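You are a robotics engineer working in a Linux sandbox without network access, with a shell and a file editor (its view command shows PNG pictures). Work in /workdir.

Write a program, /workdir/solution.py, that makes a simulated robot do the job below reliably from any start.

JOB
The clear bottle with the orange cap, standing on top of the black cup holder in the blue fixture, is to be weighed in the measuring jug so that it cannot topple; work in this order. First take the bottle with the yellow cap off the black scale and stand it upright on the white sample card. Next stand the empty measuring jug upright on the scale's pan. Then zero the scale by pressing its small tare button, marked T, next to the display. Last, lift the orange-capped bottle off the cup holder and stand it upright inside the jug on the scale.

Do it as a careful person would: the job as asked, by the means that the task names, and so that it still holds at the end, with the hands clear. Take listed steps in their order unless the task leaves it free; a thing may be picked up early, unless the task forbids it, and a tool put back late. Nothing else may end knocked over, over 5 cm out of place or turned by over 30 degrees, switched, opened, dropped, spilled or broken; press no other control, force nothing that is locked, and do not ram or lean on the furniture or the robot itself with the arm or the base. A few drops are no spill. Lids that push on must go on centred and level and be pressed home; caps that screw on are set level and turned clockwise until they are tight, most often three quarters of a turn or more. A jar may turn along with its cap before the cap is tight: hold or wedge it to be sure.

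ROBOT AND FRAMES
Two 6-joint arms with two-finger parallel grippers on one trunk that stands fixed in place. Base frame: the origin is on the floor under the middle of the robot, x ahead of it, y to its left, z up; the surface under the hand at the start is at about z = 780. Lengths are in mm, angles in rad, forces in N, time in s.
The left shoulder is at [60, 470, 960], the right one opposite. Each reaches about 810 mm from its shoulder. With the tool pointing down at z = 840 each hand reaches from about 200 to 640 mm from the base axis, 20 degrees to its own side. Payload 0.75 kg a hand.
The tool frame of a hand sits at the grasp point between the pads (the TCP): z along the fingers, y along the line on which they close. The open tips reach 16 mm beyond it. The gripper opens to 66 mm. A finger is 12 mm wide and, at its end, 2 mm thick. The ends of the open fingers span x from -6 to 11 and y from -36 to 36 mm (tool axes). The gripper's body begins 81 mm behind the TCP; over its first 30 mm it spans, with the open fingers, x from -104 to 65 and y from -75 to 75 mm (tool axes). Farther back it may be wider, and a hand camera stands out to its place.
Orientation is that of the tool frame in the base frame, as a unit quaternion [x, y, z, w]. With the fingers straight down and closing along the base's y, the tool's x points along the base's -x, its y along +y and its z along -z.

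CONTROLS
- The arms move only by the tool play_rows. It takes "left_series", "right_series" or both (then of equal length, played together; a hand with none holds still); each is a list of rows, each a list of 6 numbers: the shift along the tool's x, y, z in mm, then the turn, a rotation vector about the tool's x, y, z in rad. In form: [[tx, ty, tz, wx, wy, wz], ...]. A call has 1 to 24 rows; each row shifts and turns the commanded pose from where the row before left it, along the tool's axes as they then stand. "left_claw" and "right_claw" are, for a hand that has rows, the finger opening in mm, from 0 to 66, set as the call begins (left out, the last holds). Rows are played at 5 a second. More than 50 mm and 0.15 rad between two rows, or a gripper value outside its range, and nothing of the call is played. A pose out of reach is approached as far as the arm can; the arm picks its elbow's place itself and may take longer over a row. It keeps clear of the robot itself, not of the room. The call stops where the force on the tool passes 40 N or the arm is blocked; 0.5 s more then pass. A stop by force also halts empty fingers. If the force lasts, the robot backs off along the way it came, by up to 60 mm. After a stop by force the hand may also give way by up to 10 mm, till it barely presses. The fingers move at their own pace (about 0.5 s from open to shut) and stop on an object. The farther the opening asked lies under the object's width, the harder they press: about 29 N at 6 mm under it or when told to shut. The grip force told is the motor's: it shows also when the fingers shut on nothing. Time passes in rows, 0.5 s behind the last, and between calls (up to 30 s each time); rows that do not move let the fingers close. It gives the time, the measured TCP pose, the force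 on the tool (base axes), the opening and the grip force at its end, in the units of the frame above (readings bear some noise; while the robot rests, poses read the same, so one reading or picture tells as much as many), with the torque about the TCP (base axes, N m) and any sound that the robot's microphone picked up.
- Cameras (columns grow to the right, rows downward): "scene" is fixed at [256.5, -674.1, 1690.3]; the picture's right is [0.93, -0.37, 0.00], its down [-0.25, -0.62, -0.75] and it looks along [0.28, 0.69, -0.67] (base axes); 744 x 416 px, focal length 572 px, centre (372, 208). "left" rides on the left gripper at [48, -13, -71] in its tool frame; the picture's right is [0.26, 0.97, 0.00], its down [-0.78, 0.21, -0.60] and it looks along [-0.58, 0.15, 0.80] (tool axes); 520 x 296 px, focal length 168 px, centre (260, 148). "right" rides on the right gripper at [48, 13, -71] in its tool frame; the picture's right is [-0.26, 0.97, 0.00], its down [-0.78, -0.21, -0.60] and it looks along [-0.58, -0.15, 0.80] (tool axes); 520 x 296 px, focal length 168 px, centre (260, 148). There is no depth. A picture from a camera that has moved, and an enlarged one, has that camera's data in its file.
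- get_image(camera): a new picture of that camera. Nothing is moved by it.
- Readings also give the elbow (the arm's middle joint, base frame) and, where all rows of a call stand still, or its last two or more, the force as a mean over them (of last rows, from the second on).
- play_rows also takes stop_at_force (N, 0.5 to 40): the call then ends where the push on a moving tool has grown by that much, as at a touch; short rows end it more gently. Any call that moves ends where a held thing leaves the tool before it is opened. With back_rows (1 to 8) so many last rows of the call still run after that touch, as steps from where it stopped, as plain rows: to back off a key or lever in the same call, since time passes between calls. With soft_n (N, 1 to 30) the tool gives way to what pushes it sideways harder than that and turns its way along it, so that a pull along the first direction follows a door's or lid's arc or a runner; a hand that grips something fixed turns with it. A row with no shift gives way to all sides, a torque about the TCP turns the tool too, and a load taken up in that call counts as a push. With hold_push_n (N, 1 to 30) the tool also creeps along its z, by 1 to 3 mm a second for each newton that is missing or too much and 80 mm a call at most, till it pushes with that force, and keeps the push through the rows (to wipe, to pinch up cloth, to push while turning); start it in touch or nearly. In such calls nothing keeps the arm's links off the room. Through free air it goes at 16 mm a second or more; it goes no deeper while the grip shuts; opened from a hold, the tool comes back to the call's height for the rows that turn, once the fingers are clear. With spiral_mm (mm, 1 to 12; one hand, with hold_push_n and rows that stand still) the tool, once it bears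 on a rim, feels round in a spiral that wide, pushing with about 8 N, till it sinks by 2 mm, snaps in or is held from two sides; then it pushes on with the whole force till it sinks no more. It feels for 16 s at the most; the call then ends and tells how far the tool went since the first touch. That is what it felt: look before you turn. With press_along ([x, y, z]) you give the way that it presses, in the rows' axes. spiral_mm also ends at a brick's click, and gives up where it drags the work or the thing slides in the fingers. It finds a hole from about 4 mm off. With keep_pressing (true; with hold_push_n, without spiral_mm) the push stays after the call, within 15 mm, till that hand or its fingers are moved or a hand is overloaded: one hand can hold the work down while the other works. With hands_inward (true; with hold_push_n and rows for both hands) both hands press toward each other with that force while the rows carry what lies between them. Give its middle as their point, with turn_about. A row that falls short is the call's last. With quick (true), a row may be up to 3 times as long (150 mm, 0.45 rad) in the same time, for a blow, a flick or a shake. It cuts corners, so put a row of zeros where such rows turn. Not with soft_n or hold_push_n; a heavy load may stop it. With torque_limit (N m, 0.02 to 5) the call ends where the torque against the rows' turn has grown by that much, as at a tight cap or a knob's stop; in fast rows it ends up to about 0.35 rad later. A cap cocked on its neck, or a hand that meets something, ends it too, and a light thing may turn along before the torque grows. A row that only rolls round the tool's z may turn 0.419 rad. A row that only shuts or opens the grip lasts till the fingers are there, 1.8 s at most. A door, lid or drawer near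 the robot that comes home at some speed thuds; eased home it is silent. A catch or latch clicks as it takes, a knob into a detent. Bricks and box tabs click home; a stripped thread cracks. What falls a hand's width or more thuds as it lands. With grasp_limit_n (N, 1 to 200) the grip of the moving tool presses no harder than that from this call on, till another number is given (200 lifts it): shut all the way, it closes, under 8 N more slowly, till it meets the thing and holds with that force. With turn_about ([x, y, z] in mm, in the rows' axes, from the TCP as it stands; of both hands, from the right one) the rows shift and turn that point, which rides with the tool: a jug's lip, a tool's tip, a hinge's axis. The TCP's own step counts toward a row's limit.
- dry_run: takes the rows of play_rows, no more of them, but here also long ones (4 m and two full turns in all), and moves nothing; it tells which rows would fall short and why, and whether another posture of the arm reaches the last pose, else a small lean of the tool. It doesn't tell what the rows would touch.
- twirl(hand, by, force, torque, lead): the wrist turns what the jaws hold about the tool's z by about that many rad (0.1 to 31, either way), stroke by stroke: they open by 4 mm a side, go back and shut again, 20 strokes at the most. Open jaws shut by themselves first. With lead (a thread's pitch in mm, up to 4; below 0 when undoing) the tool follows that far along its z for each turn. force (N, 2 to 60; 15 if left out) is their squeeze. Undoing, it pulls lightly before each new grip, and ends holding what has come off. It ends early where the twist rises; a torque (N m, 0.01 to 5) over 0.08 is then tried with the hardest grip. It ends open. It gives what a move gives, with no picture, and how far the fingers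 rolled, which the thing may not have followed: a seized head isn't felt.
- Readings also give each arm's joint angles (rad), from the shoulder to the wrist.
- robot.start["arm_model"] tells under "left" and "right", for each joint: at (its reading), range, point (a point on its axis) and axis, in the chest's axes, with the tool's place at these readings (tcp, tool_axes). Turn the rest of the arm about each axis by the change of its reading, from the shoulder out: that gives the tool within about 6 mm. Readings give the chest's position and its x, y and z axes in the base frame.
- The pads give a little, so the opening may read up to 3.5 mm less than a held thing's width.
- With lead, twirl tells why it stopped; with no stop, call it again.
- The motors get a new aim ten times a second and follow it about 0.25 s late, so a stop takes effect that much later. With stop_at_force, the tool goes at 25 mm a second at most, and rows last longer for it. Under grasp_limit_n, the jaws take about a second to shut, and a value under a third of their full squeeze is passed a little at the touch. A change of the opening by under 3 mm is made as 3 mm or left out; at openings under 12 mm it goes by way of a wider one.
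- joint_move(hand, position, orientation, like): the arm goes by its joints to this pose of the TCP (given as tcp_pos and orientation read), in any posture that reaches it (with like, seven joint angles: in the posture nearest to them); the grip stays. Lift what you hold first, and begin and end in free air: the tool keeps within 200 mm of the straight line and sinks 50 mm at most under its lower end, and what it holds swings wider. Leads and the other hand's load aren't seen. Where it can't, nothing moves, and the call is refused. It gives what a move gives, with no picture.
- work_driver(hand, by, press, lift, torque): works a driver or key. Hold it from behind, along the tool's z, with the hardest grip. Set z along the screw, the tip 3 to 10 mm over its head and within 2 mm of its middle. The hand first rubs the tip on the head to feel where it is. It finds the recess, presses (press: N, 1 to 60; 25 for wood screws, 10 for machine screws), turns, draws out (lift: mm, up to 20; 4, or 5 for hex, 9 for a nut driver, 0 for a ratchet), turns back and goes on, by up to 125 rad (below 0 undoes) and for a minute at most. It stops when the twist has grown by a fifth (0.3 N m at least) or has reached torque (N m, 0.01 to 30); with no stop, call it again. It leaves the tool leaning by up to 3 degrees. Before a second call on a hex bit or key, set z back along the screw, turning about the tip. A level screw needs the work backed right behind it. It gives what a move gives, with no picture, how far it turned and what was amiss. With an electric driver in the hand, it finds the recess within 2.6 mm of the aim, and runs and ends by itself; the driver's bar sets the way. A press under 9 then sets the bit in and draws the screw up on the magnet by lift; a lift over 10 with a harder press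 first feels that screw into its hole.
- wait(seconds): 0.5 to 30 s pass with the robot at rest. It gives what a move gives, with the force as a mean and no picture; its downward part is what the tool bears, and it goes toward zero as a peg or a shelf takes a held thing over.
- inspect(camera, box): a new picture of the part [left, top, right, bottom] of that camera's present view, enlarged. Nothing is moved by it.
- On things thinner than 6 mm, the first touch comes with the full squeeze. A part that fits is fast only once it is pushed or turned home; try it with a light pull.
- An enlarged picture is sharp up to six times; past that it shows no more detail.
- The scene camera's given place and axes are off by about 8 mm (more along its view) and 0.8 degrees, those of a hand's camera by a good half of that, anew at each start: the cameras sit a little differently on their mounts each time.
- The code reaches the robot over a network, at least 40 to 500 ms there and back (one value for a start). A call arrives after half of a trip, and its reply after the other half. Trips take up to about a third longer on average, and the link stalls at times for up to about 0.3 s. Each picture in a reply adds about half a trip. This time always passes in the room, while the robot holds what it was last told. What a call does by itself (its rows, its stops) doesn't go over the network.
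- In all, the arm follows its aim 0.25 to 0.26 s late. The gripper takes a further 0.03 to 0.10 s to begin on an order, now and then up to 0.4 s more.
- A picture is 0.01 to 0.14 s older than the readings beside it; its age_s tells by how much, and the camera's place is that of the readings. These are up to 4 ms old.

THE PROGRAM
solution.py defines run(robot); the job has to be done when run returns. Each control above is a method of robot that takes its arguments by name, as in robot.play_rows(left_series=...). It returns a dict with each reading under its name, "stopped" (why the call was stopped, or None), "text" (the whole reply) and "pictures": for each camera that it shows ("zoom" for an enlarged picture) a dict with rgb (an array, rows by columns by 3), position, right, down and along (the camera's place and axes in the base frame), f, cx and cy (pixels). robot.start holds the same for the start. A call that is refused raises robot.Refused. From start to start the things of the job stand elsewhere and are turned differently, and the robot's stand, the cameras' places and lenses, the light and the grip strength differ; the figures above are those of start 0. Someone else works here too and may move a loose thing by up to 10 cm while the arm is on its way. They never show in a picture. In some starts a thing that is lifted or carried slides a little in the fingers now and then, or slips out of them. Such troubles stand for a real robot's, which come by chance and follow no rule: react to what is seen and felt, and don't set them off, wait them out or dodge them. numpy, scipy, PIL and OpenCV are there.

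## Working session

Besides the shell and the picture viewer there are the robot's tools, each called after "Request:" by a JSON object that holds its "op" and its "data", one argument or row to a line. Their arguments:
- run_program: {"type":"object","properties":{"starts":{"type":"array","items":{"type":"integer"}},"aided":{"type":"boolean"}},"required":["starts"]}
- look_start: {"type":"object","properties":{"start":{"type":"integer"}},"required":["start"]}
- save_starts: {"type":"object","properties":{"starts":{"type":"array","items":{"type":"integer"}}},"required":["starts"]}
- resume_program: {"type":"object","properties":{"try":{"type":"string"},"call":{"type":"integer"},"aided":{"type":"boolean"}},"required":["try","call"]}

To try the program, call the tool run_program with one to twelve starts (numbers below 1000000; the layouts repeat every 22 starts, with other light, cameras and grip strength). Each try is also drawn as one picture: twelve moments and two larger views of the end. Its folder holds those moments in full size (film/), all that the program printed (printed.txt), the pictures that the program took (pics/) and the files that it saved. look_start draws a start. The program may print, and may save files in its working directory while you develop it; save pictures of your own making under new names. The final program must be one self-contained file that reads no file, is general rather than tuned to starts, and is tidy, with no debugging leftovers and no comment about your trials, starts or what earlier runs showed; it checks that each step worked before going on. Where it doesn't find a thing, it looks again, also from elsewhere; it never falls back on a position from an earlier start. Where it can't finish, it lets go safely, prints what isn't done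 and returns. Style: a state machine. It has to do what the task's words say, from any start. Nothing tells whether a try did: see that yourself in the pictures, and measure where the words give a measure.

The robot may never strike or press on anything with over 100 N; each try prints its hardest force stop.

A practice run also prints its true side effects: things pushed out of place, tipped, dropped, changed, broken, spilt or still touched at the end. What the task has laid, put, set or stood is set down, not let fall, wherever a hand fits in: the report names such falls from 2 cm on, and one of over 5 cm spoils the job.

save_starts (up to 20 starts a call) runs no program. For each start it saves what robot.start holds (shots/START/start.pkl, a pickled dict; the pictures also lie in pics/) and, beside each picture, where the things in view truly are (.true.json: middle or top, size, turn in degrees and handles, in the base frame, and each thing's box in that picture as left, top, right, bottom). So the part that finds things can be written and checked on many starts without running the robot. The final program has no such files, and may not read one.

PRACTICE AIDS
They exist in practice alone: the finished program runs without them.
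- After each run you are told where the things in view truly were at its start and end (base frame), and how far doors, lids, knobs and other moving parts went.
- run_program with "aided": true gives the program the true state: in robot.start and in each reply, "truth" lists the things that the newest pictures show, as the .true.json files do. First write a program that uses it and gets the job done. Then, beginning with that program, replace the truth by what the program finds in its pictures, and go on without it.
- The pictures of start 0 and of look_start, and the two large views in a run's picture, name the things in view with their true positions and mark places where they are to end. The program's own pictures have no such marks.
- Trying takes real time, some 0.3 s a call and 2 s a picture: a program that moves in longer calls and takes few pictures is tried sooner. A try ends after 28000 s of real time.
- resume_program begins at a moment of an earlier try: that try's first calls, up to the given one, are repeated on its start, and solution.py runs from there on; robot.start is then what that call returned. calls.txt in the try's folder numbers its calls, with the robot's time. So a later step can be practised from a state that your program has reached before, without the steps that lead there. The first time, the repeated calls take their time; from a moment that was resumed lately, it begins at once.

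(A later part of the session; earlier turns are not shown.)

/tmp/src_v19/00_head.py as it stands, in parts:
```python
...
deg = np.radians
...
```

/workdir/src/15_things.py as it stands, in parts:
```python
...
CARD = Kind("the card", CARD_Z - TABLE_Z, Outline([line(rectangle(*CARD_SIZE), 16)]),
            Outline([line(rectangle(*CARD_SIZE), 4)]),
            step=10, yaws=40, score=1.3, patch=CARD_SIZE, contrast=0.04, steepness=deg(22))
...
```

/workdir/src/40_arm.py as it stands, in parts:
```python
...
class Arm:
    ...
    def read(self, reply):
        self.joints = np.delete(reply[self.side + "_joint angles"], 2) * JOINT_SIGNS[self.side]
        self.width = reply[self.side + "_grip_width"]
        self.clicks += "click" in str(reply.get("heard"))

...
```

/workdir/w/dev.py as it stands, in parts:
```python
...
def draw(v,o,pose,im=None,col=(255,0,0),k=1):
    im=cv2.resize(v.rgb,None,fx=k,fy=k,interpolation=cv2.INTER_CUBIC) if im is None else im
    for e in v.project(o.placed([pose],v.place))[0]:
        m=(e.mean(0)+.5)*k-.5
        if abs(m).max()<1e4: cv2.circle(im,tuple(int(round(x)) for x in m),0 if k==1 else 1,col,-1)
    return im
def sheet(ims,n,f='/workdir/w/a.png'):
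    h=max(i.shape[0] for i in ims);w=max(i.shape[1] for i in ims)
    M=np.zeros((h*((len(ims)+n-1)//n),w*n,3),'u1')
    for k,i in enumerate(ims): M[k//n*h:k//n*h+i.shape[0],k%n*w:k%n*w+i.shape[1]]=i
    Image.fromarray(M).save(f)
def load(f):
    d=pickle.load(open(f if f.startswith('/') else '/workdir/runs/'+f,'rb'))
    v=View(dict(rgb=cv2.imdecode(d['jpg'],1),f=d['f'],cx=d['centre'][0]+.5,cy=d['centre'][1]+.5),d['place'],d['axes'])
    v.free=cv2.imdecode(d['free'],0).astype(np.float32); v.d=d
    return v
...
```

Request:
{"op": "run_program", "data": {
  "starts": [155,156,157,158,159,160,161,162,163,165,166],
  "aided": true
}}

```text
start 155: the program ran to its end; ended at 341 s after 267 calls; force stops 0; side effects: none; picture: runs/022_start155/film.png
truly, at the start (base frame, mm): spare bottle with the yellow cap middle [398.0, -79.0, 893.0], turned -90.0 degrees; test card top [702.0, 154.0, 782.0], turned 50.0 degrees; measuring jug middle [404.0, 172.0, 852.0], turned -23.0 degrees; bench scale pan top [398.0, -79.0, 798.0], turned -90.0 degrees; bench scale tare button middle [294.0, -134.0, 799.0], slid to -0.0 (shut 0.0, open 2.0); plastic bottle middle [749.0, -339.0, 1111.0], turned -122.0 degrees; clamp lever middle [624.0, -345.0, 954.0], turned to 0.0 degrees (shut 0.0, open 75.0); bottle cap middle [650.0, 611.0, 1000.0], turned -60.0 degrees; front hold-down finger middle [696.0, -370.0, 1019.0], turned to 0.0 degrees (shut 0.0, open 80.0); bottle cap middle [398.0, -79.0, 983.0], turned -90.0 degrees; black star knob middle [669.0, -326.0, 960.0], turned to 0.0 degrees (shut 0.0, open 270.0); hex key middle [520.0, -560.0, 782.0], turned -70.0 degrees
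truly, at the end (base frame, mm): spare bottle with the yellow cap middle [701.0, 152.0, 878.0], turned -57.0 degrees; test card top [702.0, 154.0, 782.0], turned 50.0 degrees; measuring jug middle [405.0, -87.0, 870.0], turned -31.0 degrees; bench scale tare button middle [294.0, -134.0, 799.0], slid to -0.0 (shut 0.0, open 2.0); plastic bottle middle [398.0, -76.0, 897.0], turned -84.0 degrees; hex key middle [520.0, -560.0, 782.0], turned -70.0 degrees; clamp lever middle [624.0, -345.0, 954.0], turned to 0.0 degrees (shut 0.0, open 75.0)
truly, parts that move: bench scale tare button slides from 0 (shut) to 2 (open) mm: -0 at the start, -0 to 2 on the way, -0 at the end; clamp lever turns from 0 (shut) to 75 (open) degrees: 0 at the start, 0 to 0 on the way, 0 at the end; front hold-down finger turns from 0 (shut) to 80 (open) degrees: 0 at the start, 0 to 0 on the way, 0 at the end; black star knob turns from 0 (shut) to 270 (open) degrees: 0 at the start, 0 to 0 on the way, 0 at the end; brass thumb screw turns from 0 (shut) to 360 (open) degrees: 0 at the start, 0 to 0 on the way, 0 at the end; front probe tip slides from 0 (shut) to 4 (open) mm: 3.2 at the start, 3.2 to 3.4 on the way, 3.4 at the end; rear hold-down finger turns from 0 (shut) to 80 (open) degrees: -0 at the start, -0 to -0 on the way, -0 at the end
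Setback in lift: the yellow-capped bottle is not in the fingers
The job is done.

start 156: the program ran to its end; ended at 435 s after 272 calls; force stops 0; side effects: none; picture: runs/022_start156/film.png
truly, at the start (base frame, mm): spare bottle with the yellow cap middle [398.0, -193.0, 893.0], turned -90.0 degrees; test card top [586.0, 161.0, 782.0], turned -14.0 degrees; measuring jug middle [367.0, 93.0, 852.0], turned -162.0 degrees; bench scale pan top [398.0, -193.0, 798.0], turned -90.0 degrees; bench scale tare button middle [294.0, -248.0, 799.0], slid to -0.0 (shut 0.0, open 2.0); plastic bottle middle [772.0, -377.0, 1111.0], turned 142.0 degrees; bottle cap middle [398.0, -193.0, 983.0], turned -90.0 degrees; bottle cap middle [650.0, 497.0, 1000.0], turned -60.0 degrees; bench scale middle [380.0, -193.0, 789.0], turned -90.0 degrees; tall bottle middle [650.0, 497.0, 893.0], turned -60.0 degrees
truly, at the end (base frame, mm): spare bottle with the yellow cap middle [585.0, 161.0, 878.0], turned -58.0 degrees; test card top [586.0, 161.0, 782.0], turned -14.0 degrees; measuring jug middle [390.0, -182.0, 870.0], turned 120.0 degrees; plastic bottle middle [398.0, -193.0, 897.0], turned 173.0 degrees; hex key middle [520.0, -610.0, 782.0], turned -70.0 degrees; bottle cap middle [398.0, -193.0, 987.0], turned 173.0 degrees; clamp lever middle [624.0, -395.0, 954.0], turned to 0.0 degrees (shut 0.0, open 75.0)
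truly, parts that move: bench scale tare button slides from 0 (shut) to 2 (open) mm: -0 at the start, -0 to 2 on the way, -0 at the end; clamp lever turns from 0 (shut) to 75 (open) degrees: 0 at the start, 0 to 0 on the way, 0 at the end; black star knob turns from 0 (shut) to 270 (open) degrees: 0 at the start, 0 to 0 on the way, 0 at the end; front hold-down finger turns from 0 (shut) to 80 (open) degrees: 0 at the start, 0 to 0 on the way, 0 at the end; front probe tip slides from 0 (shut) to 4 (open) mm: 3.2 at the start, 3.2 to 3.4 on the way, 3.4 at the end; left probe tip slides from 0 (shut) to 4 (open) mm: 3 at the start, 2.9 to 3 on the way, 2.9 at the end; rear hold-down finger turns from 0 (shut) to 80 (open) degrees: -0 at the start, -0 to -0 on the way, -0 at the end; rear steel lock screw turns from 0 (shut) to 180 (open) degrees: 0 at the start, 0 to 0 on the way, 0 at the end
Setback in lift: the jug is not in the fingers
The job is done.

start 157: the program ran to its end; ended at 469 s after 283 calls; force stops 0; side effects: none; picture: runs/022_start157/film.png
truly, at the start (base frame, mm): spare bottle with the yellow cap middle [398.0, -160.0, 893.0], turned -90.0 degrees; test card top [653.0, 239.0, 782.0], turned 48.0 degrees; measuring jug middle [320.0, 103.0, 852.0], turned -20.0 degrees; bench scale pan top [398.0, -160.0, 798.0], turned -90.0 degrees; bench scale tare button middle [294.0, -215.0, 799.0], slid to -0.0 (shut 0.0, open 2.0); plastic bottle middle [779.0, -402.0, 1111.0], turned -66.0 degrees; bottle cap middle [398.0, -160.0, 983.0], turned -90.0 degrees; bottle cap middle [650.0, 530.0, 1000.0], turned -60.0 degrees; clamp lever middle [624.0, -395.0, 954.0], turned to 0.0 degrees (shut 0.0, open 75.0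); front hold-down finger middle [696.0, -420.0, 1019.0], turned to 0.0 degrees (shut 0.0, open 80.0); black star knob middle [669.0, -376.0, 960.0], turned to 0.0 degrees (shut 0.0, open 270.0); tall bottle middle [650.0, 530.0, 893.0], turned -60.0 degrees
truly, at the end (base frame, mm): spare bottle with the yellow cap middle [648.0, 235.0, 878.0], turned -50.0 degrees; test card top [654.0, 239.0, 782.0], turned 48.0 degrees; measuring jug middle [407.0, -162.0, 870.0], turned -9.0 degrees; bench scale pan top [398.0, -160.0, 798.0], turned -90.0 degrees; plastic bottle middle [393.0, -156.0, 897.0], turned -28.0 degrees; jug top [392.0, -160.0, 802.0], turned -9.0 degrees; hex key middle [520.0, -610.0, 782.0], turned -70.0 degrees; sample bottle two middle [610.0, 650.0, 875.0], turned -98.0 degrees; clamp lever middle [624.0, -395.0, 954.0], turned to 0.0 degrees (shut 0.0, open 75.0); tall bottle middle [650.0, 530.0, 893.0], turned -60.0 degrees
truly, parts that move: bench scale tare button slides from 0 (shut) to 2 (open) mm: -0 at the start, -0 to 2 on the way, -0 at the end; clamp lever turns from 0 (shut) to 75 (open) degrees: 0 at the start, 0 to 0 on the way, 0 at the end; front hold-down finger turns from 0 (shut) to 80 (open) degrees: 0 at the start, 0 to 0 on the way, 0 at the end; black star knob turns from 0 (shut) to 270 (open) degrees: 0 at the start, 0 to 0 on the way, 0 at the end; brass thumb screw turns from 0 (shut) to 360 (open) degrees: 0 at the start, 0 to 0 on the way, 0 at the end; front probe tip slides from 0 (shut) to 4 (open) mm: 3.2 at the start, 3.2 to 3.4 on the way, 3.4 at the end; rear hold-down finger turns from 0 (shut) to 80 (open) degrees: -0 at the start, -0 to -0 on the way, -0 at the end; height gauge slide slides from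 0 (shut) to 190 (open) mm: 0 at the start, 0 to 0 on the way, 0 at the end
Setback in approach: the yellow-capped bottle is not seen where it was
The job is done.

start 158: the program ran to its end; ended at 312 s after 177 calls; force stops 0; side effects: spare tipped; spare is still touched; picture: runs/022_start158/film.png
truly, at the start (base frame, mm): spare bottle with the yellow cap middle [398.0, -74.0, 893.0], turned -90.0 degrees; test card top [719.0, 295.0, 782.0], turned 163.0 degrees; measuring jug middle [452.0, 290.0, 852.0], turned 80.0 degrees; bench scale pan top [398.0, -74.0, 798.0], turned -90.0 degrees; bench scale tare button middle [294.0, -129.0, 799.0], slid to -0.0 (shut 0.0, open 2.0); plastic bottle middle [759.0, -265.0, 1111.0], turned -2.0 degrees; bottle cap middle [650.0, 616.0, 1000.0], turned -60.0 degrees; clamp lever middle [624.0, -295.0, 954.0], turned to 0.0 degrees (shut 0.0, open 75.0); hex key middle [520.0, -510.0, 782.0], turned -70.0 degrees; bottle cap middle [398.0, -74.0, 983.0], turned -90.0 degrees; brass thumb screw middle [636.0, -302.0, 921.0], turned to 0.0 degrees (shut 0.0, open 360.0); front hold-down finger middle [696.0, -320.0, 1019.0], turned to 0.0 degrees (shut 0.0, open 80.0)
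truly, at the end (base frame, mm): spare bottle with the yellow cap middle [163.0, -55.0, 868.0], turned -86.0 degrees; test card top [719.0, 295.0, 782.0], turned 163.0 degrees; measuring jug middle [452.0, 290.0, 852.0], turned 80.0 degrees; bench scale pan top [398.0, -74.0, 798.0], turned -90.0 degrees; bench scale tare button middle [294.0, -129.0, 799.0], slid to -0.0 (shut 0.0, open 2.0); plastic bottle middle [759.0, -265.0, 1111.0], turned -2.0 degrees; jug top [449.0, 276.0, 784.0], turned 80.0 degrees; hex key middle [520.0, -510.0, 782.0], turned -70.0 degrees; spanner middle [505.0, -720.0, 784.0], turned -96.0 degrees; clamp lever middle [624.0, -295.0, 954.0], turned to 0.0 degrees (shut 0.0, open 75.0)
truly, parts that move: bench scale tare button slides from 0 (shut) to 2 (open) mm: -0 at the start, -0 to -0 on the way, -0 at the end; clamp lever turns from 0 (shut) to 75 (open) degrees: 0 at the start, 0 to 0 on the way, 0 at the end; brass thumb screw turns from 0 (shut) to 360 (open) degrees: 0 at the start, 0 to 0 on the way, 0 at the end; front hold-down finger turns from 0 (shut) to 80 (open) degrees: 0 at the start, 0 to 0 on the way, 0 at the end; black star knob turns from 0 (shut) to 270 (open) degrees: 0 at the start, 0 to 0 on the way, 0 at the end; front probe tip slides from 0 (shut) to 4 (open) mm: 3.2 at the start, 3.2 to 3.2 on the way, 3.2 at the end
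Setback in approach: the yellow-capped bottle is not seen where it was
Setback in pick up: the yellow-capped bottle is not in the fingers
Setback in search: the left hand does not reach
Setback in recover: the left hand does not reach
Setback in recover: the left hand does not reach
Setback in recover: the left hand does not reach
Setback in recover: the left hand does not reach
Setback in recover: the left hand does not reach
Setback in recover: the left hand does not reach
Setback in recover: the left hand does not reach
Setback in recover: the left hand does not reach
Setback in recover: the left hand does not reach
Setback in recover: the left hand does not reach
Setback in clear hands: the left hand does not reach
Not done: stand the yellow-capped bottle on the card
Not done: stand the jug on the scale
Not done: zero the scale
Not done: stand the orange-capped bottle in the jug

start 159: the program ran to its end; ended at 407 s after 279 calls; force stops 0; side effects: none; picture: runs/022_start159/film.png
truly, at the start (base frame, mm): spare bottle with the yellow cap middle [398.0, -185.0, 893.0], turned -90.0 degrees; test card top [702.0, 168.0, 782.0], turned -136.0 degrees; measuring jug middle [443.0, 29.0, 852.0], turned -56.0 degrees; bench scale pan top [398.0, -185.0, 798.0], turned -90.0 degrees; bench scale tare button middle [294.0, -240.0, 799.0], slid to -0.0 (shut 0.0, open 2.0); plastic bottle middle [739.0, -288.0, 1111.0], turned 38.0 degrees; jug top [435.0, 41.0, 784.0], turned -56.0 degrees; bottle cap middle [398.0, -185.0, 983.0], turned -90.0 degrees; bottle cap middle [650.0, 505.0, 1000.0], turned -60.0 degrees; hex key middle [520.0, -510.0, 782.0], turned -70.0 degrees; front hold-down finger middle [696.0, -320.0, 1019.0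], turned to 0.0 degrees (shut 0.0, open 80.0); tall bottle middle [650.0, 505.0, 893.0], turned -60.0 degrees
truly, at the end (base frame, mm): spare bottle with the yellow cap middle [708.0, 164.0, 878.0], turned -37.0 degrees; test card top [704.0, 167.0, 782.0], turned -136.0 degrees; measuring jug middle [406.0, -189.0, 870.0], turned -65.0 degrees; bench scale tare button middle [294.0, -240.0, 799.0], slid to -0.0 (shut 0.0, open 2.0); plastic bottle middle [403.0, -177.0, 897.0], turned 64.0 degrees; bottle cap middle [650.0, 505.0, 1000.0], turned -60.0 degrees; sample bottle two middle [610.0, 625.0, 875.0], turned -98.0 degrees; spanner middle [505.0, -720.0, 784.0], turned -96.0 degrees
truly, parts that move: bench scale tare button slides from 0 (shut) to 2 (open) mm: -0 at the start, -0 to 2 on the way, -0 at the end; front hold-down finger turns from 0 (shut) to 80 (open) degrees: 0 at the start, 0 to 0 on the way, 0 at the end; clamp lever turns from 0 (shut) to 75 (open) degrees: 0 at the start, 0 to 0 on the way, 0 at the end; brass thumb screw turns from 0 (shut) to 360 (open) degrees: 0 at the start, 0 to 0 on the way, 0 at the end; black star knob turns from 0 (shut) to 270 (open) degrees: 0 at the start, 0 to 0 on the way, 0 at the end; front probe tip slides from 0 (shut) to 4 (open) mm: 3.2 at the start, 3.2 to 3.4 on the way, 3.4 at the end; rear hold-down finger turns from 0 (shut) to 80 (open) degrees: -0 at the start, -0 to -0 on the way, -0 at the end; rear steel lock screw turns from 0 (shut) to 180 (open) degrees: 0 at the start, 0 to 0 on the way, 0 at the end
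The job is done.

start 160: the program ran to its end; ended at 445 s after 305 calls; force stops 0; side effects: none; picture: runs/022_start160/film.png
truly, at the start (base frame, mm): spare bottle with the yellow cap middle [398.0, 42.0, 893.0], turned -90.0 degrees; test card top [604.0, 304.0, 782.0], turned -1.0 degrees; measuring jug middle [331.0, 248.0, 852.0], turned 16.0 degrees; bench scale pan top [398.0, 42.0, 798.0], turned -90.0 degrees; bench scale tare button middle [294.0, -13.0, 799.0], slid to -0.0 (shut 0.0, open 2.0); plastic bottle middle [755.0, -318.0, 1111.0], turned -102.0 degrees; jug top [317.0, 244.0, 784.0], turned 16.0 degrees; bottle cap middle [398.0, 42.0, 983.0], turned -90.0 degrees; clamp lever middle [624.0, -295.0, 954.0], turned to 0.0 degrees (shut 0.0, open 75.0); hex key middle [520.0, -510.0, 782.0], turned -70.0 degrees; front hold-down finger middle [696.0, -320.0, 1019.0], turned to 0.0 degrees (shut 0.0, open 80.0)
truly, at the end (base frame, mm): spare bottle with the yellow cap middle [606.0, 304.0, 878.0], turned -50.0 degrees; test card top [604.0, 304.0, 782.0], turned -1.0 degrees; measuring jug middle [414.0, 40.0, 870.0], turned -12.0 degrees; bench scale pan top [398.0, 42.0, 798.0], turned -90.0 degrees; plastic bottle middle [403.0, 44.0, 897.0], turned -58.0 degrees; jug top [400.0, 43.0, 802.0], turned -12.0 degrees; hex key middle [520.0, -510.0, 782.0], turned -70.0 degrees; spanner middle [505.0, -720.0, 784.0], turned -96.0 degrees; bottle cap middle [606.0, 304.0, 967.0], turned -50.0 degrees
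truly, parts that move: bench scale tare button slides from 0 (shut) to 2 (open) mm: -0 at the start, -0 to 2 on the way, -0 at the end; clamp lever turns from 0 (shut) to 75 (open) degrees: 0 at the start, 0 to 0 on the way, 0 at the end; front hold-down finger turns from 0 (shut) to 80 (open) degrees: 0 at the start, 0 to 0 on the way, 0 at the end; black star knob turns from 0 (shut) to 270 (open) degrees: 0 at the start, 0 to 0 on the way, 0 at the end; front probe tip slides from 0 (shut) to 4 (open) mm: 3.2 at the start, 3.2 to 3.4 on the way, 3.4 at the end; brass thumb screw turns from 0 (shut) to 360 (open) degrees: 0 at the start, 0 to 0 on the way, 0 at the end; rear hold-down finger turns from 0 (shut) to 80 (open) degrees: -0 at the start, -0 to -0 on the way, -0 at the end
The job is done.

start 161: the program ran to its end; ended at 234 s after 156 calls; force stops 0; side effects: none; picture: runs/022_start161/film.png
truly, at the start (base frame, mm): spare bottle with the yellow cap middle [337.0, -130.0, 893.0], turned -90.0 degrees; test card top [501.0, 238.0, 782.0], turned 54.0 degrees; measuring jug middle [303.0, 208.0, 852.0], turned 110.0 degrees; bench scale pan top [337.0, -130.0, 798.0], turned -90.0 degrees; bench scale tare button middle [233.0, -185.0, 799.0], slid to -0.0 (shut 0.0, open 2.0); plastic bottle middle [771.0, -307.0, 1111.0], turned -127.0 degrees; bottle cap middle [589.0, 560.0, 1000.0], turned -60.0 degrees; bottle cap middle [337.0, -130.0, 983.0], turned -90.0 degrees; tall bottle middle [589.0, 560.0, 893.0], turned -60.0 degrees; clamp lever middle [624.0, -295.0, 954.0], turned to 0.0 degrees (shut 0.0, open 75.0); hex key middle [520.0, -510.0, 782.0], turned -70.0 degrees; sample bottle two middle [549.0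, 680.0, 875.0], turned -98.0 degrees; front hold-down finger middle [696.0, -320.0, 1019.0], turned to 0.0 degrees (shut 0.0, open 80.0)
truly, at the end (base frame, mm): spare bottle with the yellow cap middle [500.0, 240.0, 878.0], turned -53.0 degrees; test card top [501.0, 238.0, 782.0], turned 54.0 degrees; measuring jug middle [312.0, 198.0, 852.0], turned 114.0 degrees; bench scale pan top [337.0, -130.0, 798.0], turned -90.0 degrees; bench scale tare button middle [233.0, -185.0, 799.0], slid to -0.0 (shut 0.0, open 2.0); plastic bottle middle [771.0, -307.0, 1111.0], turned -127.0 degrees; bottle cap middle [589.0, 560.0, 1000.0], turned -60.0 degrees; sample bottle two middle [549.0, 680.0, 875.0], turned -98.0 degrees; tall bottle middle [589.0, 560.0, 893.0], turned -60.0 degrees; bottle cap middle [500.0, 240.0, 967.0], turned -53.0 degrees; sample bottle one middle [549.0, 790.0, 875.0], turned -80.0 degrees
truly, parts that move: bench scale tare button slides from 0 (shut) to 2 (open) mm: -0 at the start, -0 to -0 on the way, -0 at the end; clamp lever turns from 0 (shut) to 75 (open) degrees: 0 at the start, 0 to 0 on the way, 0 at the end; front hold-down finger turns from 0 (shut) to 80 (open) degrees: 0 at the start, 0 to 0 on the way, 0 at the end; front probe tip slides from 0 (shut) to 4 (open) mm: 3.2 at the start, 3.2 to 3.2 on the way, 3.2 at the end; black star knob turns from 0 (shut) to 270 (open) degrees: 0 at the start, 0 to 0 on the way, 0 at the end
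Setback in put down: fault
Setback in put down: fault
Setback in put down: fault
Setback in put down: fault
Setback in put down: fault
Setback in put down: fault
Setback in put down: fault
Setback in put down: fault
Not done: stand the jug on the scale
Not done: zero the scale
Not done: stand the orange-capped bottle in the jug

start 162: the program ran to its end; ended at 388 s after 241 calls; force stops 0; side effects: none; picture: runs/022_start162/film.png
truly, at the start (base frame, mm): spare bottle with the yellow cap middle [398.0, -118.0, 893.0], turned -90.0 degrees; test card top [687.0, 143.0, 782.0], turned -41.0 degrees; measuring jug middle [365.0, 236.0, 852.0], turned -12.0 degrees; bench scale pan top [398.0, -118.0, 798.0], turned -90.0 degrees; bench scale tare button middle [294.0, -173.0, 799.0], slid to -0.0 (shut 0.0, open 2.0); plastic bottle middle [731.0, -190.0, 1111.0], turned 175.0 degrees; jug top [351.0, 239.0, 784.0], turned -12.0 degrees; bottle cap middle [650.0, 572.0, 1000.0], turned -60.0 degrees; bottle cap middle [398.0, -118.0, 983.0], turned -90.0 degrees; hex key middle [520.0, -410.0, 782.0], turned -70.0 degrees
truly, at the end (base frame, mm): spare bottle with the yellow cap middle [689.0, 142.0, 878.0], turned -57.0 degrees; test card top [689.0, 143.0, 782.0], turned -41.0 degrees; measuring jug middle [405.0, -128.0, 870.0], turned -56.0 degrees; bench scale tare button middle [294.0, -173.0, 799.0], slid to -0.0 (shut 0.0, open 2.0); plastic bottle middle [396.0, -120.0, 897.0], turned -161.0 degrees; spanner middle [505.0, -620.0, 784.0], turned -96.0 degrees; hex key middle [520.0, -410.0, 782.0], turned -70.0 degrees
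truly, parts that move: bench scale tare button slides from 0 (shut) to 2 (open) mm: -0 at the start, -0 to 2 on the way, -0 at the end; clamp lever turns from 0 (shut) to 75 (open) degrees: 0 at the start, 0 to 0 on the way, 0 at the end; black star knob turns from 0 (shut) to 270 (open) degrees: 0 at the start, 0 to 0 on the way, 0 at the end; brass thumb screw turns from 0 (shut) to 360 (open) degrees: 0 at the start, 0 to 0 on the way, 0 at the end; front hold-down finger turns from 0 (shut) to 80 (open) degrees: 0 at the start, 0 to 0 on the way, 0 at the end; front probe tip slides from 0 (shut) to 4 (open) mm: 3.4 at the start, 3.4 to 3.4 on the way, 3.4 at the end; left probe tip slides from 0 (shut) to 4 (open) mm: 3 at the start, 2.9 to 3 on the way, 2.9 at the end; rear hold-down finger turns from 0 (shut) to 80 (open) degrees: -0 at the start, -0 to -0 on the way, -0 at the end
Setback in put down: something is in the way under the right hand
The job is done.

start 163: the program ran to its end; ended at 417 s after 277 calls; force stops 0; side effects: none; picture: runs/022_start163/film.png
truly, at the start (base frame, mm): spare bottle with the yellow cap middle [398.0, 68.0, 893.0], turned -90.0 degrees; test card top [723.0, 382.0, 782.0], turned -178.0 degrees; measuring jug middle [346.0, 359.0, 852.0], turned 170.0 degrees; bench scale pan top [398.0, 68.0, 798.0], turned -90.0 degrees; bench scale tare button middle [294.0, 13.0, 799.0], slid to -0.0 (shut 0.0, open 2.0); plastic bottle middle [761.0, -282.0, 1111.0], turned 18.0 degrees; jug top [360.0, 357.0, 784.0], turned 170.0 degrees; bottle cap middle [398.0, 68.0, 983.0], turned -90.0 degrees; hex key middle [520.0, -460.0, 782.0], turned -70.0 degrees; clamp lever middle [624.0, -245.0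, 954.0], turned to 0.0 degrees (shut 0.0, open 75.0)
truly, at the end (base frame, mm): spare bottle with the yellow cap middle [725.0, 378.0, 878.0], turned -48.0 degrees; test card top [723.0, 382.0, 782.0], turned -178.0 degrees; measuring jug middle [389.0, 79.0, 870.0], turned 114.0 degrees; bench scale pan top [398.0, 68.0, 798.0], turned -90.0 degrees; bench scale tare button middle [294.0, 13.0, 799.0], slid to -0.0 (shut 0.0, open 2.0); plastic bottle middle [397.0, 72.0, 897.0], turned 61.0 degrees; jug top [395.0, 66.0, 802.0], turned 114.0 degrees; spanner middle [505.0, -670.0, 784.0], turned -96.0 degrees; hex key middle [520.0, -460.0, 782.0], turned -70.0 degrees
truly, parts that move: bench scale tare button slides from 0 (shut) to 2 (open) mm: -0 at the start, -0 to 2 on the way, -0 at the end; clamp lever turns from 0 (shut) to 75 (open) degrees: 0 at the start, 0 to 0 on the way, 0 at the end; front hold-down finger turns from 0 (shut) to 80 (open) degrees: 0 at the start, 0 to 0 on the way, 0 at the end; black star knob turns from 0 (shut) to 270 (open) degrees: 0 at the start, 0 to 0 on the way, 0 at the end; brass thumb screw turns from 0 (shut) to 360 (open) degrees: 0 at the start, 0 to 0 on the way, 0 at the end; height gauge slide slides from 0 (shut) to 190 (open) mm: 0 at the start, 0 to 0 on the way, 0 at the end; rear hold-down finger turns from 0 (shut) to 80 (open) degrees: -0 at the start, -0 to -0 on the way, -0 at the end
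Setback in tare: the display does not show zero
The job is done.

start 165: the program ran to its end; ended at 377 s after 239 calls; force stops 0; side effects: none; picture: runs/022_start165/film.png
truly, at the start (base frame, mm): spare bottle with the yellow cap middle [398.0, -74.0, 893.0], turned -90.0 degrees; test card top [652.0, 302.0, 782.0], turned -58.0 degrees; measuring jug middle [297.0, 166.0, 852.0], turned 180.0 degrees; bench scale pan top [398.0, -74.0, 798.0], turned -90.0 degrees; bench scale tare button middle [294.0, -129.0, 799.0], slid to -0.0 (shut 0.0, open 2.0); plastic bottle middle [748.0, -284.0, 1111.0], turned 47.0 degrees; bottle cap middle [650.0, 616.0, 1000.0], turned -60.0 degrees; clamp lever middle [624.0, -295.0, 954.0], turned to 0.0 degrees (shut 0.0, open 75.0); hex key middle [520.0, -510.0, 782.0], turned -70.0 degrees; bottle cap middle [398.0, -74.0, 983.0], turned -90.0 degrees; front hold-down finger middle [696.0, -320.0, 1019.0], turned to 0.0 degrees (shut 0.0, open 80.0)
truly, at the end (base frame, mm): spare bottle with the yellow cap middle [652.0, 305.0, 878.0], turned -47.0 degrees; test card top [653.0, 302.0, 782.0], turned -58.0 degrees; measuring jug middle [396.0, -65.0, 870.0], turned 124.0 degrees; bench scale tare button middle [294.0, -129.0, 799.0], slid to -0.0 (shut 0.0, open 2.0); plastic bottle middle [406.0, -74.0, 897.0], turned 81.0 degrees; bottle cap middle [650.0, 616.0, 1000.0], turned -60.0 degrees; hex key middle [520.0, -510.0, 782.0], turned -70.0 degrees; spanner middle [505.0, -720.0, 784.0], turned -96.0 degrees; tall bottle middle [650.0, 616.0, 893.0], turned -60.0 degrees; sample bottle two middle [610.0, 736.0, 875.0], turned -98.0 degrees
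truly, parts that move: bench scale tare button slides from 0 (shut) to 2 (open) mm: -0 at the start, -0 to 2 on the way, -0 at the end; clamp lever turns from 0 (shut) to 75 (open) degrees: 0 at the start, 0 to 0 on the way, 0 at the end; front hold-down finger turns from 0 (shut) to 80 (open) degrees: 0 at the start, 0 to 0 on the way, 0 at the end; black star knob turns from 0 (shut) to 270 (open) degrees: 0 at the start, 0 to 0 on the way, 0 at the end; brass thumb screw turns from 0 (shut) to 360 (open) degrees: 0 at the start, 0 to 0 on the way, 0 at the end; height gauge on key slides from 0 (shut) to 3 (open) mm: -0 at the start, -0 to -0 on the way, -0 at the end; rear hold-down finger turns from 0 (shut) to 80 (open) degrees: -0 at the start, -0 to -0 on the way, -0 at the end; front probe tip slides from 0 (shut) to 4 (open) mm: 3.4 at the start, 3.4 to 3.4 on the way, 3.4 at the end
The job is done.

start 166: the program ran to its end; ended at 451 s after 287 calls; force stops 0; side effects: none; picture: runs/022_start166/film.png
truly, at the start (base frame, mm): spare bottle with the yellow cap middle [398.0, -153.0, 893.0], turned -90.0 degrees; test card top [639.0, 126.0, 782.0], turned -12.0 degrees; measuring jug middle [389.0, 104.0, 852.0], turned 38.0 degrees; bench scale pan top [398.0, -153.0, 798.0], turned -90.0 degrees; bench scale tare button middle [294.0, -208.0, 799.0], slid to -0.0 (shut 0.0, open 2.0); plastic bottle middle [762.0, -393.0, 1111.0], turned 82.0 degrees; bottle cap middle [398.0, -153.0, 983.0], turned -90.0 degrees; bottle cap middle [650.0, 537.0, 1000.0], turned -60.0 degrees; clamp lever middle [624.0, -395.0, 954.0], turned to 0.0 degrees (shut 0.0, open 75.0); front hold-down finger middle [696.0, -420.0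, 1019.0], turned to 0.0 degrees (shut 0.0, open 80.0); black star knob middle [669.0, -376.0, 960.0], turned to 0.0 degrees (shut 0.0, open 270.0)
truly, at the end (base frame, mm): spare bottle with the yellow cap middle [642.0, 124.0, 878.0], turned -59.0 degrees; measuring jug middle [416.0, -154.0, 870.0], turned -12.0 degrees; bench scale pan top [398.0, -153.0, 798.0], turned -90.0 degrees; plastic bottle middle [406.0, -147.0, 897.0], turned 119.0 degrees; jug top [402.0, -151.0, 802.0], turned -12.0 degrees; hex key middle [520.0, -610.0, 782.0], turned -70.0 degrees; clamp lever middle [624.0, -395.0, 954.0], turned to 0.0 degrees (shut 0.0, open 75.0)
truly, parts that move: bench scale tare button slides from 0 (shut) to 2 (open) mm: -0 at the start, -0 to 2 on the way, -0 at the end; clamp lever turns from 0 (shut) to 75 (open) degrees: 0 at the start, 0 to 0 on the way, 0 at the end; front hold-down finger turns from 0 (shut) to 80 (open) degrees: 0 at the start, 0 to 0 on the way, 0 at the end; black star knob turns from 0 (shut) to 270 (open) degrees: 0 at the start, 0 to 0 on the way, 0 at the end; brass thumb screw turns from 0 (shut) to 360 (open) degrees: 0 at the start, 0 to 0 on the way, 0 at the end; front probe tip slides from 0 (shut) to 4 (open) mm: 3.2 at the start, 3.2 to 3.4 on the way, 3.4 at the end; left probe tip slides from 0 (shut) to 4 (open) mm: 3 at the start, 2.9 to 3 on the way, 2.9 at the end; rear hold-down finger turns from 0 (shut) to 80 (open) degrees: -0 at the start, -0 to -0 on the way, -0 at the end
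The job is done.
```

```bash
cd /workdir; grep -v "^    new\|^    err" runs/022_start158/log.txt | cut -c1-230 | head -95
```

```text
cwd /workdir/runs/022_start158
PRINT fault blindC
== survey - t=0 call=0 cpu=1 
      truth Y [398.0, -74.0, 893.0, -90.0, 0.0, 798.0] 
      truth C [719.0, 295.0, 782.0, 163.0, 0.0, 0.0] 
      truth J [452.0, 290.0, 852.0, 80.0, 0.0, 780.0] 
      truth S [398.0, -74.0, 798.0, -90.0, 0.0, 0.0] 
      truth O [759.0, -265.0, 1111.0, -2.0, 0.0, 1016.0] 
   jump l [278.0, 571.0, 1120.0] p0 t0 miss [ 0.9 -0.4  1.2]
   jump r [142.0, -696.0, 1120.0] p0 t0 miss [-0.2  0.5  1.2]
    put S [271.  -81.  798.4   0.2]
    put C [216.  -70.6 782.   90.2]
    put J [422.7 262.2 925.2  79.6]
    put Y [373.4 -82.5 981.5   0. ]
    put O [ 720.7 -272.5 1199.5    0. ]
  look None c 8 seen SCJYO Ss+2.25/1.0 Sz+1.88/1.0 Cs+2.21/1.0 Cz+1.40/1.0 Js+1.32/1.0 Jz+1.17/1.0 Ys+2.21/1.0 Yz+1.50/1.0 Os+2.01/1.0 Oz+1.40/1.0
    at S[274, -77, 798, 0] C[219, -67, 782, 90] J[428, 271, 925, 80] Y[378, -78, 981, 0] O[731, -269, 1199, 0]
== calibrate - t=4 call=8 cpu=14 
   jump l [226.0, 183.0, 1180.0] p15 t0 miss [1.1 0.2 2.7]
   claw 66.0 66.0 miss [ 0.4 -1.1  2.2]
  look left c 13 seen SCJYO Cs-1.11/1.0 Sh+1.32/0.9 Ch+1.20/0.8 Jh+0.71/0.8 Yh+1.43/1.0 Oh-0.30/1.0
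    at S[282, -74, 798, 0] C[227, -63, 782, 90] J[438, 276, 925, 80] Y[386, -74, 981, 0] O[743, -267, 1200, 0]
   jump l [316.0, 27.0, 1130.0] p50 t0 miss [-0.  -0.1 -0.1]
   claw 66.0 66.0 miss [ 0.1 -0.2 -0.6]
  look left c 17 seen SYO Cs-1.22/1.0 Js-0.73/1.0 Yh+1.55/1.0 Oh-0.76/1.0
    at S[290, -70, 798, 0] C[235, -60, 782, 90] J[444, 279, 925, 80] Y[394, -70, 981, 0] O[752, -261, 1200, 0]
   glide l [275.0, 98.0, 1130.0] p50 t0 miss [ 1.1  0.5 -1.7] w 66.0 c 18 q3 1.87 F 16
   jump l [183.0, 132.0, 1130.0] p0 t0 miss [0.6 0.2 1.4]
   claw 66.0 66.0 miss [ 0.7 -0.2  1.3]
  look left c 22 seen SJYO Cs-1.15/1.0 Sh+1.68/1.0 Ch-1.21/1.0 Jh+0.89/1.0 Yh+1.42/1.0
    at S[293, -70, 798, 0] C[237, -59, 782, 90] J[448, 280, 925, 80] Y[396, -70, 981, 0] O[754, -262, 1200, 0]
   jump l [278.0, 571.0, 1120.0] p0 t0 miss [ 1.6 -2.9  2.7]
   jump r [226.0, -183.0, 1180.0] p15 t0 miss [0.8 0.4 2.1]
   claw 66.0 66.0 miss [0.1 1.3 2.4]
  look right c 33 seen SCJYO Ss+1.46/1.0 Sz+1.22/1.0 Cs+1.32/1.0 Cz+1.34/1.0 Js+1.00/1.0 Jz+0.84/1.0 Ys-0.52/1.0 Sh+1.73/1.0 Ch-1.30/1.0 Jh+0.87/1.0 Yh+1.74/1.0
    at S[292, -71, 798, 0] C[236, -61, 782, 90] J[447, 279, 925, 80] Y[396, -72, 981, 0] O[754, -263, 1200, 0]
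   jump r [286.0, -79.0, 1130.0] p50 t0 miss [ 0.3 -0.3 -1.9]
   claw 66.0 66.0 miss [ 0.5  0.1 -2.6]
  look right c 38 seen JYO Ss-0.88/1.0 Cs-1.20/1.0 Js+1.01/1.0 Jz+0.91/1.0 Jh+0.93/1.0 Yh+1.54/0.9
    at S[294, -72, 798, 0] C[239, -62, 782, 90] J[451, 278, 925, 79] Y[398, -73, 981, 0] O[756, -265, 1200, 0]
   jump r [240.0, -158.0, 1130.0] p0 t0 miss [ 1.5 -0.2  0.9]
   claw 66.0 66.0 miss [ 1.4 -0.3  1.5]
    put C [241.8 -52.9 782.  269.9]
  look right c 44 seen SCJYO Cs+1.55/1.0 Cz+1.34/1.0 Js+0.94/1.0 Jz+0.88/1.0 Ys-0.67/1.0 Sh+1.88/1.0 Ch-1.27/1.0 Jh+1.03/1.0 Yh+1.76/1.0
    at S[294, -72, 798, 0] C[242, -53, 782, 270] J[451, 278, 925, 80] Y[398, -73, 981, 0] O[758, -265, 1200, 0]
== approach Y t=75 call=44 cpu=36 
   jump r [339.0, -143.0, 1120.0] p30 t0 miss [-0.1  0.5 -1.8]
   glide r [381.0, -93.0, 1067.0] p30 t0 miss [ 2.8 -1.   1.2] w 66.0 c 46 q3 1.49 F 19
  look right c 49 seen SJYO Cs+1.42/1.0 Cz-1.23/1.0 Cs-1.10/1.0 Ys-0.00/1.0 Sh-0.11/0.2 Jh-0.33/1.0 Yh+1.75/1.0
    at S[297, -72, 798, 0] C[245, -53, 782, 270] J[453, 279, 925, 80] Y[401, -72, 981, 0] O[762, -264, 1200, 0]
== pick_up Y t=86 call=49 cpu=38 
   glide r [401.0, -72.0, 1019.0] p30 t0 miss [-1.3  0.2 -1.1] w 66.0 c 50 q3 1.49 F 13
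  look None c 51 seen  Ys-0.00/1.0
    at S[297, -72, 798, 0] C[245, -53, 782, 270] J[453, 279, 925, 80] Y[401, -72, 981, 0] O[762, -264, 1200, 0]
   glide r [401.0, -72.0, 997.0] p30 t0 miss [-0.3 -1.1 -3.1] w 66.0 c 52 q3 1.54 F 7
   glide r [401.0, -72.0, 985.0] p30 t0 miss [ 0.3 -0.4  0.9] w 66.0 c 53 q3 1.57 F 7
      inhand Y [-4, 2, -92, 1, 40] tcp [401.0, -72.0, 986.0] t 96.9 c 54 gf 33.1
   claw 0.0 40.3 miss [-0.1 -0.1  0.7]
== lift Y t=97 call=54 cpu=38 
      truth Y [399.0, -72.0, 928.0, -90.0, 0.0, 833.0] 
   glide r [401.0, -72.0, 1025.0] p30 t0 miss [ 2.3  1.  -5.4] w 40.7 c 55 q3 1.46 F 8
== carry Y t=99 call=55 cpu=38 
      truth Y [396.0, -73.0, 933.0, -90.0, 0.0, 837.0] 
   glide r [401.0, -72.0, 1025.0] p30 t0 miss [-0.5 -0.1 -0.4] w 40.3 c 56 q3 1.47 F 14
      truth Y [242.0, -54.0, 936.0, -73.0, 1.0, 840.0] 
   glide r [245.0, -52.0, 1025.0] p30 t0 miss [ 0.8 -1.5  2.4] w 40.3 c 57 q3 1.77 F 16
  look None c 58 seen JO Ss-1.11/1.0 Cs-1.51/1.0
    at S[297, -72, 798, 0] C[245, -53, 782, 270] J[453, 279, 925, 80] O[762, -264, 1200, 0]
== put_down Y t=105 call=58 cpu=39 
      truth Y [239.0, -53.0, 907.0, -73.0, 0.0, 811.0] 
   glide r [245.0, -52.0, 997.0] p30 t0 miss [-1.8  0.2  1.4] w 40.3 c 59 q3 1.83 F 6
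      truth Y [241.0, -53.0, 893.0, -74.0, 0.0, 798.0] 
   glide r [245.0, -52.0, 983.0] p30 t0 miss [0.  0.7 2.7] w 40.3 c 60 q3 1.86 F 9
 - release t=110 call=60
      truth Y [241.0, -51.0, 893.0, -73.0, 1.0, 797.0] 
   touch r [245.0, -52.0, 977.0] p30 t0 miss [0.4 3.3 8.7] w 40.3 c 62 F 14
   relax [245.0, -49.0, 986.0] p30 t0 miss [-0.3  0.3 -0.4]
    put Y [245.  -49.4 965.5  16.8]
      truth Y [238.0, -54.0, 893.0, -76.0, 3.0, 795.0] 
   claw 42.3 42.5 miss [0.2 0.7 0.4]
   claw 47.3 47.3 miss [0.1 0.3 0.2]
      truth Y [232.0, -53.0, 890.0, -76.0, 6.0, 791.0] 
   claw 66.0 66.0 miss [-0.1  0.7  0.6]
      truth Y [178.0, -55.0, 870.0, -80.0, 64.0, 789.0] 
   glide r [245.0, -49.0, 1020.0] p30 t0 miss [-0.7 -0.1  1.1] w 66.0 c 67 q3 1.77 F 9
      truth Y [163.0, -55.0, 868.0, -86.0, 89.0, 822.0] 
   glide r [234.0, -74.0, 1068.0] p30 t0 miss [ 0.  -0.2  1.7] w 66.0 c 68 q3 1.74 F 8
  look right c 72 seen JO Ss-0.97/1.0 Cs+1.18/0.7 Cz-0.97/0.9 Cs-0.91/1.0 Js+0.90/1.0 Jz+1.02/1.0 Ys-0.42/1.0 Sh-0.65/0.3 Ch-0.80/0.8 Jh-0.76/0.0 Yh-0.00/0.0
    at S[297, -72, 798, 0] C[245, -53, 782, 270] J[453, 279, 925, 79] Y[245, -49, 966, 17] O[762, -264, 1200, 0]
== search Y t=124 call=72 cpu=44 
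   glide r [233.0, -76.0, 1120.0] p30 t0 miss [-0.2 -0.2 -1. ] w 66.0 c 73 q3 1.57 F 9
   jump r [359.0, -609.0, 1120.0] p0 t0 miss [1.  0.8 1.8]
   jump l [300.0, 470.0, 1120.0] p0 t0 miss [-3.6 -0.1  4.5]
    put C [ 244.4 -100.8  782.   269.9]
  look None c 77 seen SCJO Cs+1.92/1.0 Cz+1.35/1.0 Ys-0.64/1.0
```

```bash
cd /workdir; python3 w/rep.py 022 | grep -v start158 | cut -c1-520
```

```text
022_start155 Y3 J5 O6 calibrate@8 apY@36 pk MOVED Y in pick_up [0, 1, 11, 0, 1] MOVED Y in pick_up [1, 0, 10, 1, -1] MOVED Y in pick_up [0, 0, -21, 0, 0] li SLID Y [0, 0, 7, 0, 0] "!lift: the yellow-capped bottle is not in the fingers" recover@58 apY@70 pk li ca pd apJ@125 pk TILT J 5 in pick_up li ca pd aim@165 tare@180 <click> apO@204 pk li ca pd review@263 "ok" t341 n267 cpu57 Fmax26
022_start156 Y2 J2 O1 calibrate@8 apY@35 pk li ca pd apJ@93 pk MOVED J in pick_up [-2, -1, 7, 0, 0] MOVED J in pick_up [1, 1, 12, 0, 0] MOVED J in pick_up [8, 0, -20, 6, -1] li SLID J [0, 2, 9, 0, 0] "!lift: the jug is not in the fingers" recover@119 apJ@132 pk li ca pd aim@170 tare@184 <click> apO@204 pk li ca pd review@268 "ok" t434 n272 cpu59 Fmax28
022_start157 Y6 J5 O5 calibrate@15 apY@45 pk li ca pd apJ@103 pk li ca pd aim@149 tare@163 <click> apO@186 pk li ca pd SLID O [2, 9, 2, -1, 0] apY@252 "!approach: the yellow-capped bottle is not seen where it was" recover@259 search@265 review@275 "ok" t469 n283 cpu67 Fmax23
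022_start159 Y5 J9 O2 calibrate@8 apY@39* pk* li* ca* pd* apY@90 pk li ca SLID Y [-1, 8, -3, 2, 0] pd apJ@140 pk li ca SLID J [7, -1, -10, 1, -1] pd aim@183 tare@198 <click> apO@217 pk li ca pd review@275 "ok" t407 n279 cpu74 Fmax28
022_start160 Y2 J1 O4 calibrate@8 apY@37 pk li ca pd apJ@74 pk li ca pd aim@109 tare@125 <click> apO@147 apO@155 pk li ca put_back@195 apO@234 pk li ca pd review@301 "ok" t444 n305 cpu57 Fmax31
022_start161 Y2 J315 O669 calibrate@8 apY@40 pk li ca pd apJ@88 pk li ca "!put down: fault" recover@109 ca "!put down: fault" recover@113 ca "!put down: fault" recover@116 ca "!put down: fault" recover@119 ca "!put down: fault" recover@122 ca "!put down: fault" recover@125 ca "!put down: fault" recover@129 ca TILT J 6 in carry "!put down: fault" recover@132 give_up@132 put_back@132 SLID J [11, -2, -6, 5, -1] TILT J 10 in put_back "Not done: stand the jug on the scale" "Not done: zero the scale" "Not done: stand the
022_start162 Y1 J2 O3 calibrate@8 apY@36 pk li ca pd apJ@78 pk li ca TILT J 5 in carry pd aim@121 tare@137 <click> apO@160 pk li ca pd "!put down: something is in the way under the right hand" recover@211 ca pd review@237 "ok" t388 n241 cpu55 Fmax23
022_start163 Y4 J4 O7 calibrate@8 apY@37 pk li ca pd apJ@84 pk li ca pd aim@120 tare@138 "!tare: the display does not show zero" recover@160 aim@164 tare@178 <click> apO@202 pk li ca pd review@272 "ok" t415 n277 cpu63 Fmax27
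022_start165 Y4 J7 O4 calibrate@12 apY@46 pk li ca pd apJ@89 pk li ca TILT J 6 in carry SLID J [5, 4, -5, 4, -1] pd aim@126 tare@143 <click> apO@163 pk li ca pd review@230 "ok" t377 n239 cpu84 Fmax28
022_start166 Y4 J4 O6 calibrate@8 apY@36 pk li ca pd apJ@95* pk* li* ca* pd* apJ@130 pk li ca SLID J [-1, -1, -9, 0, 0] pd aim@172 tare@186 <click> apO@209 pk li ca pd review@283 "ok" t451 n287 cpu66 Fmax25
```

```bash
cd /workdir; for r in 017 018 019 020 022; do echo $r $(python3 w/rep.py $r | grep -o "TILT J [0-9]* in [a-z_]*" | tr '\n' ';'); done; python3 w/t12.py 022 2>&1 | head -12; grep -n -B6 -A3 "does not reach" runs/022_start158/log.txt | grep -v "  new\|  err" | head -24 | cut -c1-200; python3 - <<'E'
exec(open('/workdir/w/dev.py').read())
ims=[]
for f in sorted(glob.glob('/workdir/runs/022_start158/v00[3-6]*')):
    v=load(f); ims.append(draw(v,CARD.fine,np.array([216,-70.6,782,deg(90.2)])))
sheet([ims[0],ims[2]],2)
E
```

```text
017 TILT J 5 in carry;TILT J 24 in carry;TILT J 5 in carry;
018
019
020 TILT J 5 in pick_up;TILT J 5 in pick_up;TILT J 5 in carry;
022 TILT J 5 in pick_up;TILT J 6 in carry;TILT J 10 in put_back;TILT J 5 in carry;TILT J 6 in carry;
numpy/_core/fromnumeric.py:3860: RuntimeWarning: Mean of empty slice.
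  return _methods._mean(a, axis=axis, dtype=dtype,
numpy/_core/_methods.py:144: RuntimeWarning: invalid value encountered in scalar divide
  ret = ret.dtype.type(ret / rcount)
022_start155 l p42 t-15 > t0 fl -1 w 4.3 tilt 4.5 before [ 0. 53.] touch [-0. 57.] after [-3. 55.]
022_start156 r p42 t0 > t-60 fl -1 w 4.4 tilt 4.0 before [-4. 54.] touch [-8. 63.] after [-8. 61.]
022_start157 r p30 t-45 > t-15 fl 1 w 2.9 tilt 2.0 before [-5. 56.] touch [-13.  58.] after [-14.  59.]
022_start158 r p30 t-45 > t-15 fl 1 w 2.9 tilt nan before [-5. 56.] touch [-13.  58.] after [191. 447.]
022_start159 r p30 t45 > t45 fl -1 w 4.9 tilt 2.0 before [ 2. 58.] touch [ 7. 62.] after [ 7. 61.]
022_start160 l p15 t15 > t0 fl -1 w 2.3 tilt 1.0 before [-3. 60.] touch [-1. 62.] after [-1. 62.]
022_start161 l p42 t-15 > t-15 fl -1 w 4.1 tilt 4.0 before [-1. 59.] touch [ 8. 64.] after [10. 60.]
022_start162 l p42 t15 > t-15 fl 1 w 4.3 tilt 4.0 before [ 1. 60.] touch [-0. 61.] after [-2. 59.]
251-   jump l [415.0, 265.0, 1170.0] p0 t0 miss [ 0.3  2.2 -2.3]
252-   claw 66.0 66.0 miss [ 0.8  1.9 -2.6]
253-  look left c 177 seen SJO Cs+1.31/1.0 Cz-1.19/1.0 Cs-1.17/1.0 Ys-0.64/1.0 Sh+1.36/0.8 Ch-1.15/1.0 Jh+1.20/1.0 Yh-0.56/1.0
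255-    at S[298, -75, 798, 0] C[245, -104, 782, 270] J[453, 276, 925, 79] O[769, -265, 1200, 0]
257:PRINT Setback in search: the left hand does not reach
258-== recover Y t=309 call=177 cpu=102 
259:PRINT Setback in recover: the left hand does not reach
260-== recover Y t=309 call=177 cpu=102 
261:PRINT Setback in recover: the left hand does not reach
262-== recover Y t=309 call=177 cpu=102 
263:PRINT Setback in recover: the left hand does not reach
264-== recover Y t=309 call=177 cpu=102 
265:PRINT Setback in recover: the left hand does not reach
266-== recover Y t=309 call=177 cpu=102 
267:PRINT Setback in recover: the left hand does not reach
268-== recover Y t=309 call=177 cpu=102 
269:PRINT Setback in recover: the left hand does not reach
270-== recover Y t=309 call=177 cpu=102 
271:PRINT Setback in recover: the left hand does not reach
272-== recover Y t=309 call=177 cpu=102 
273:PRINT Setback in recover: the left hand does not reach
274-== recover Y t=309 call=177 cpu=102 
275:PRINT Setback in recover: the left hand does not reach
276-== recover Y t=309 call=177 cpu=102 
```

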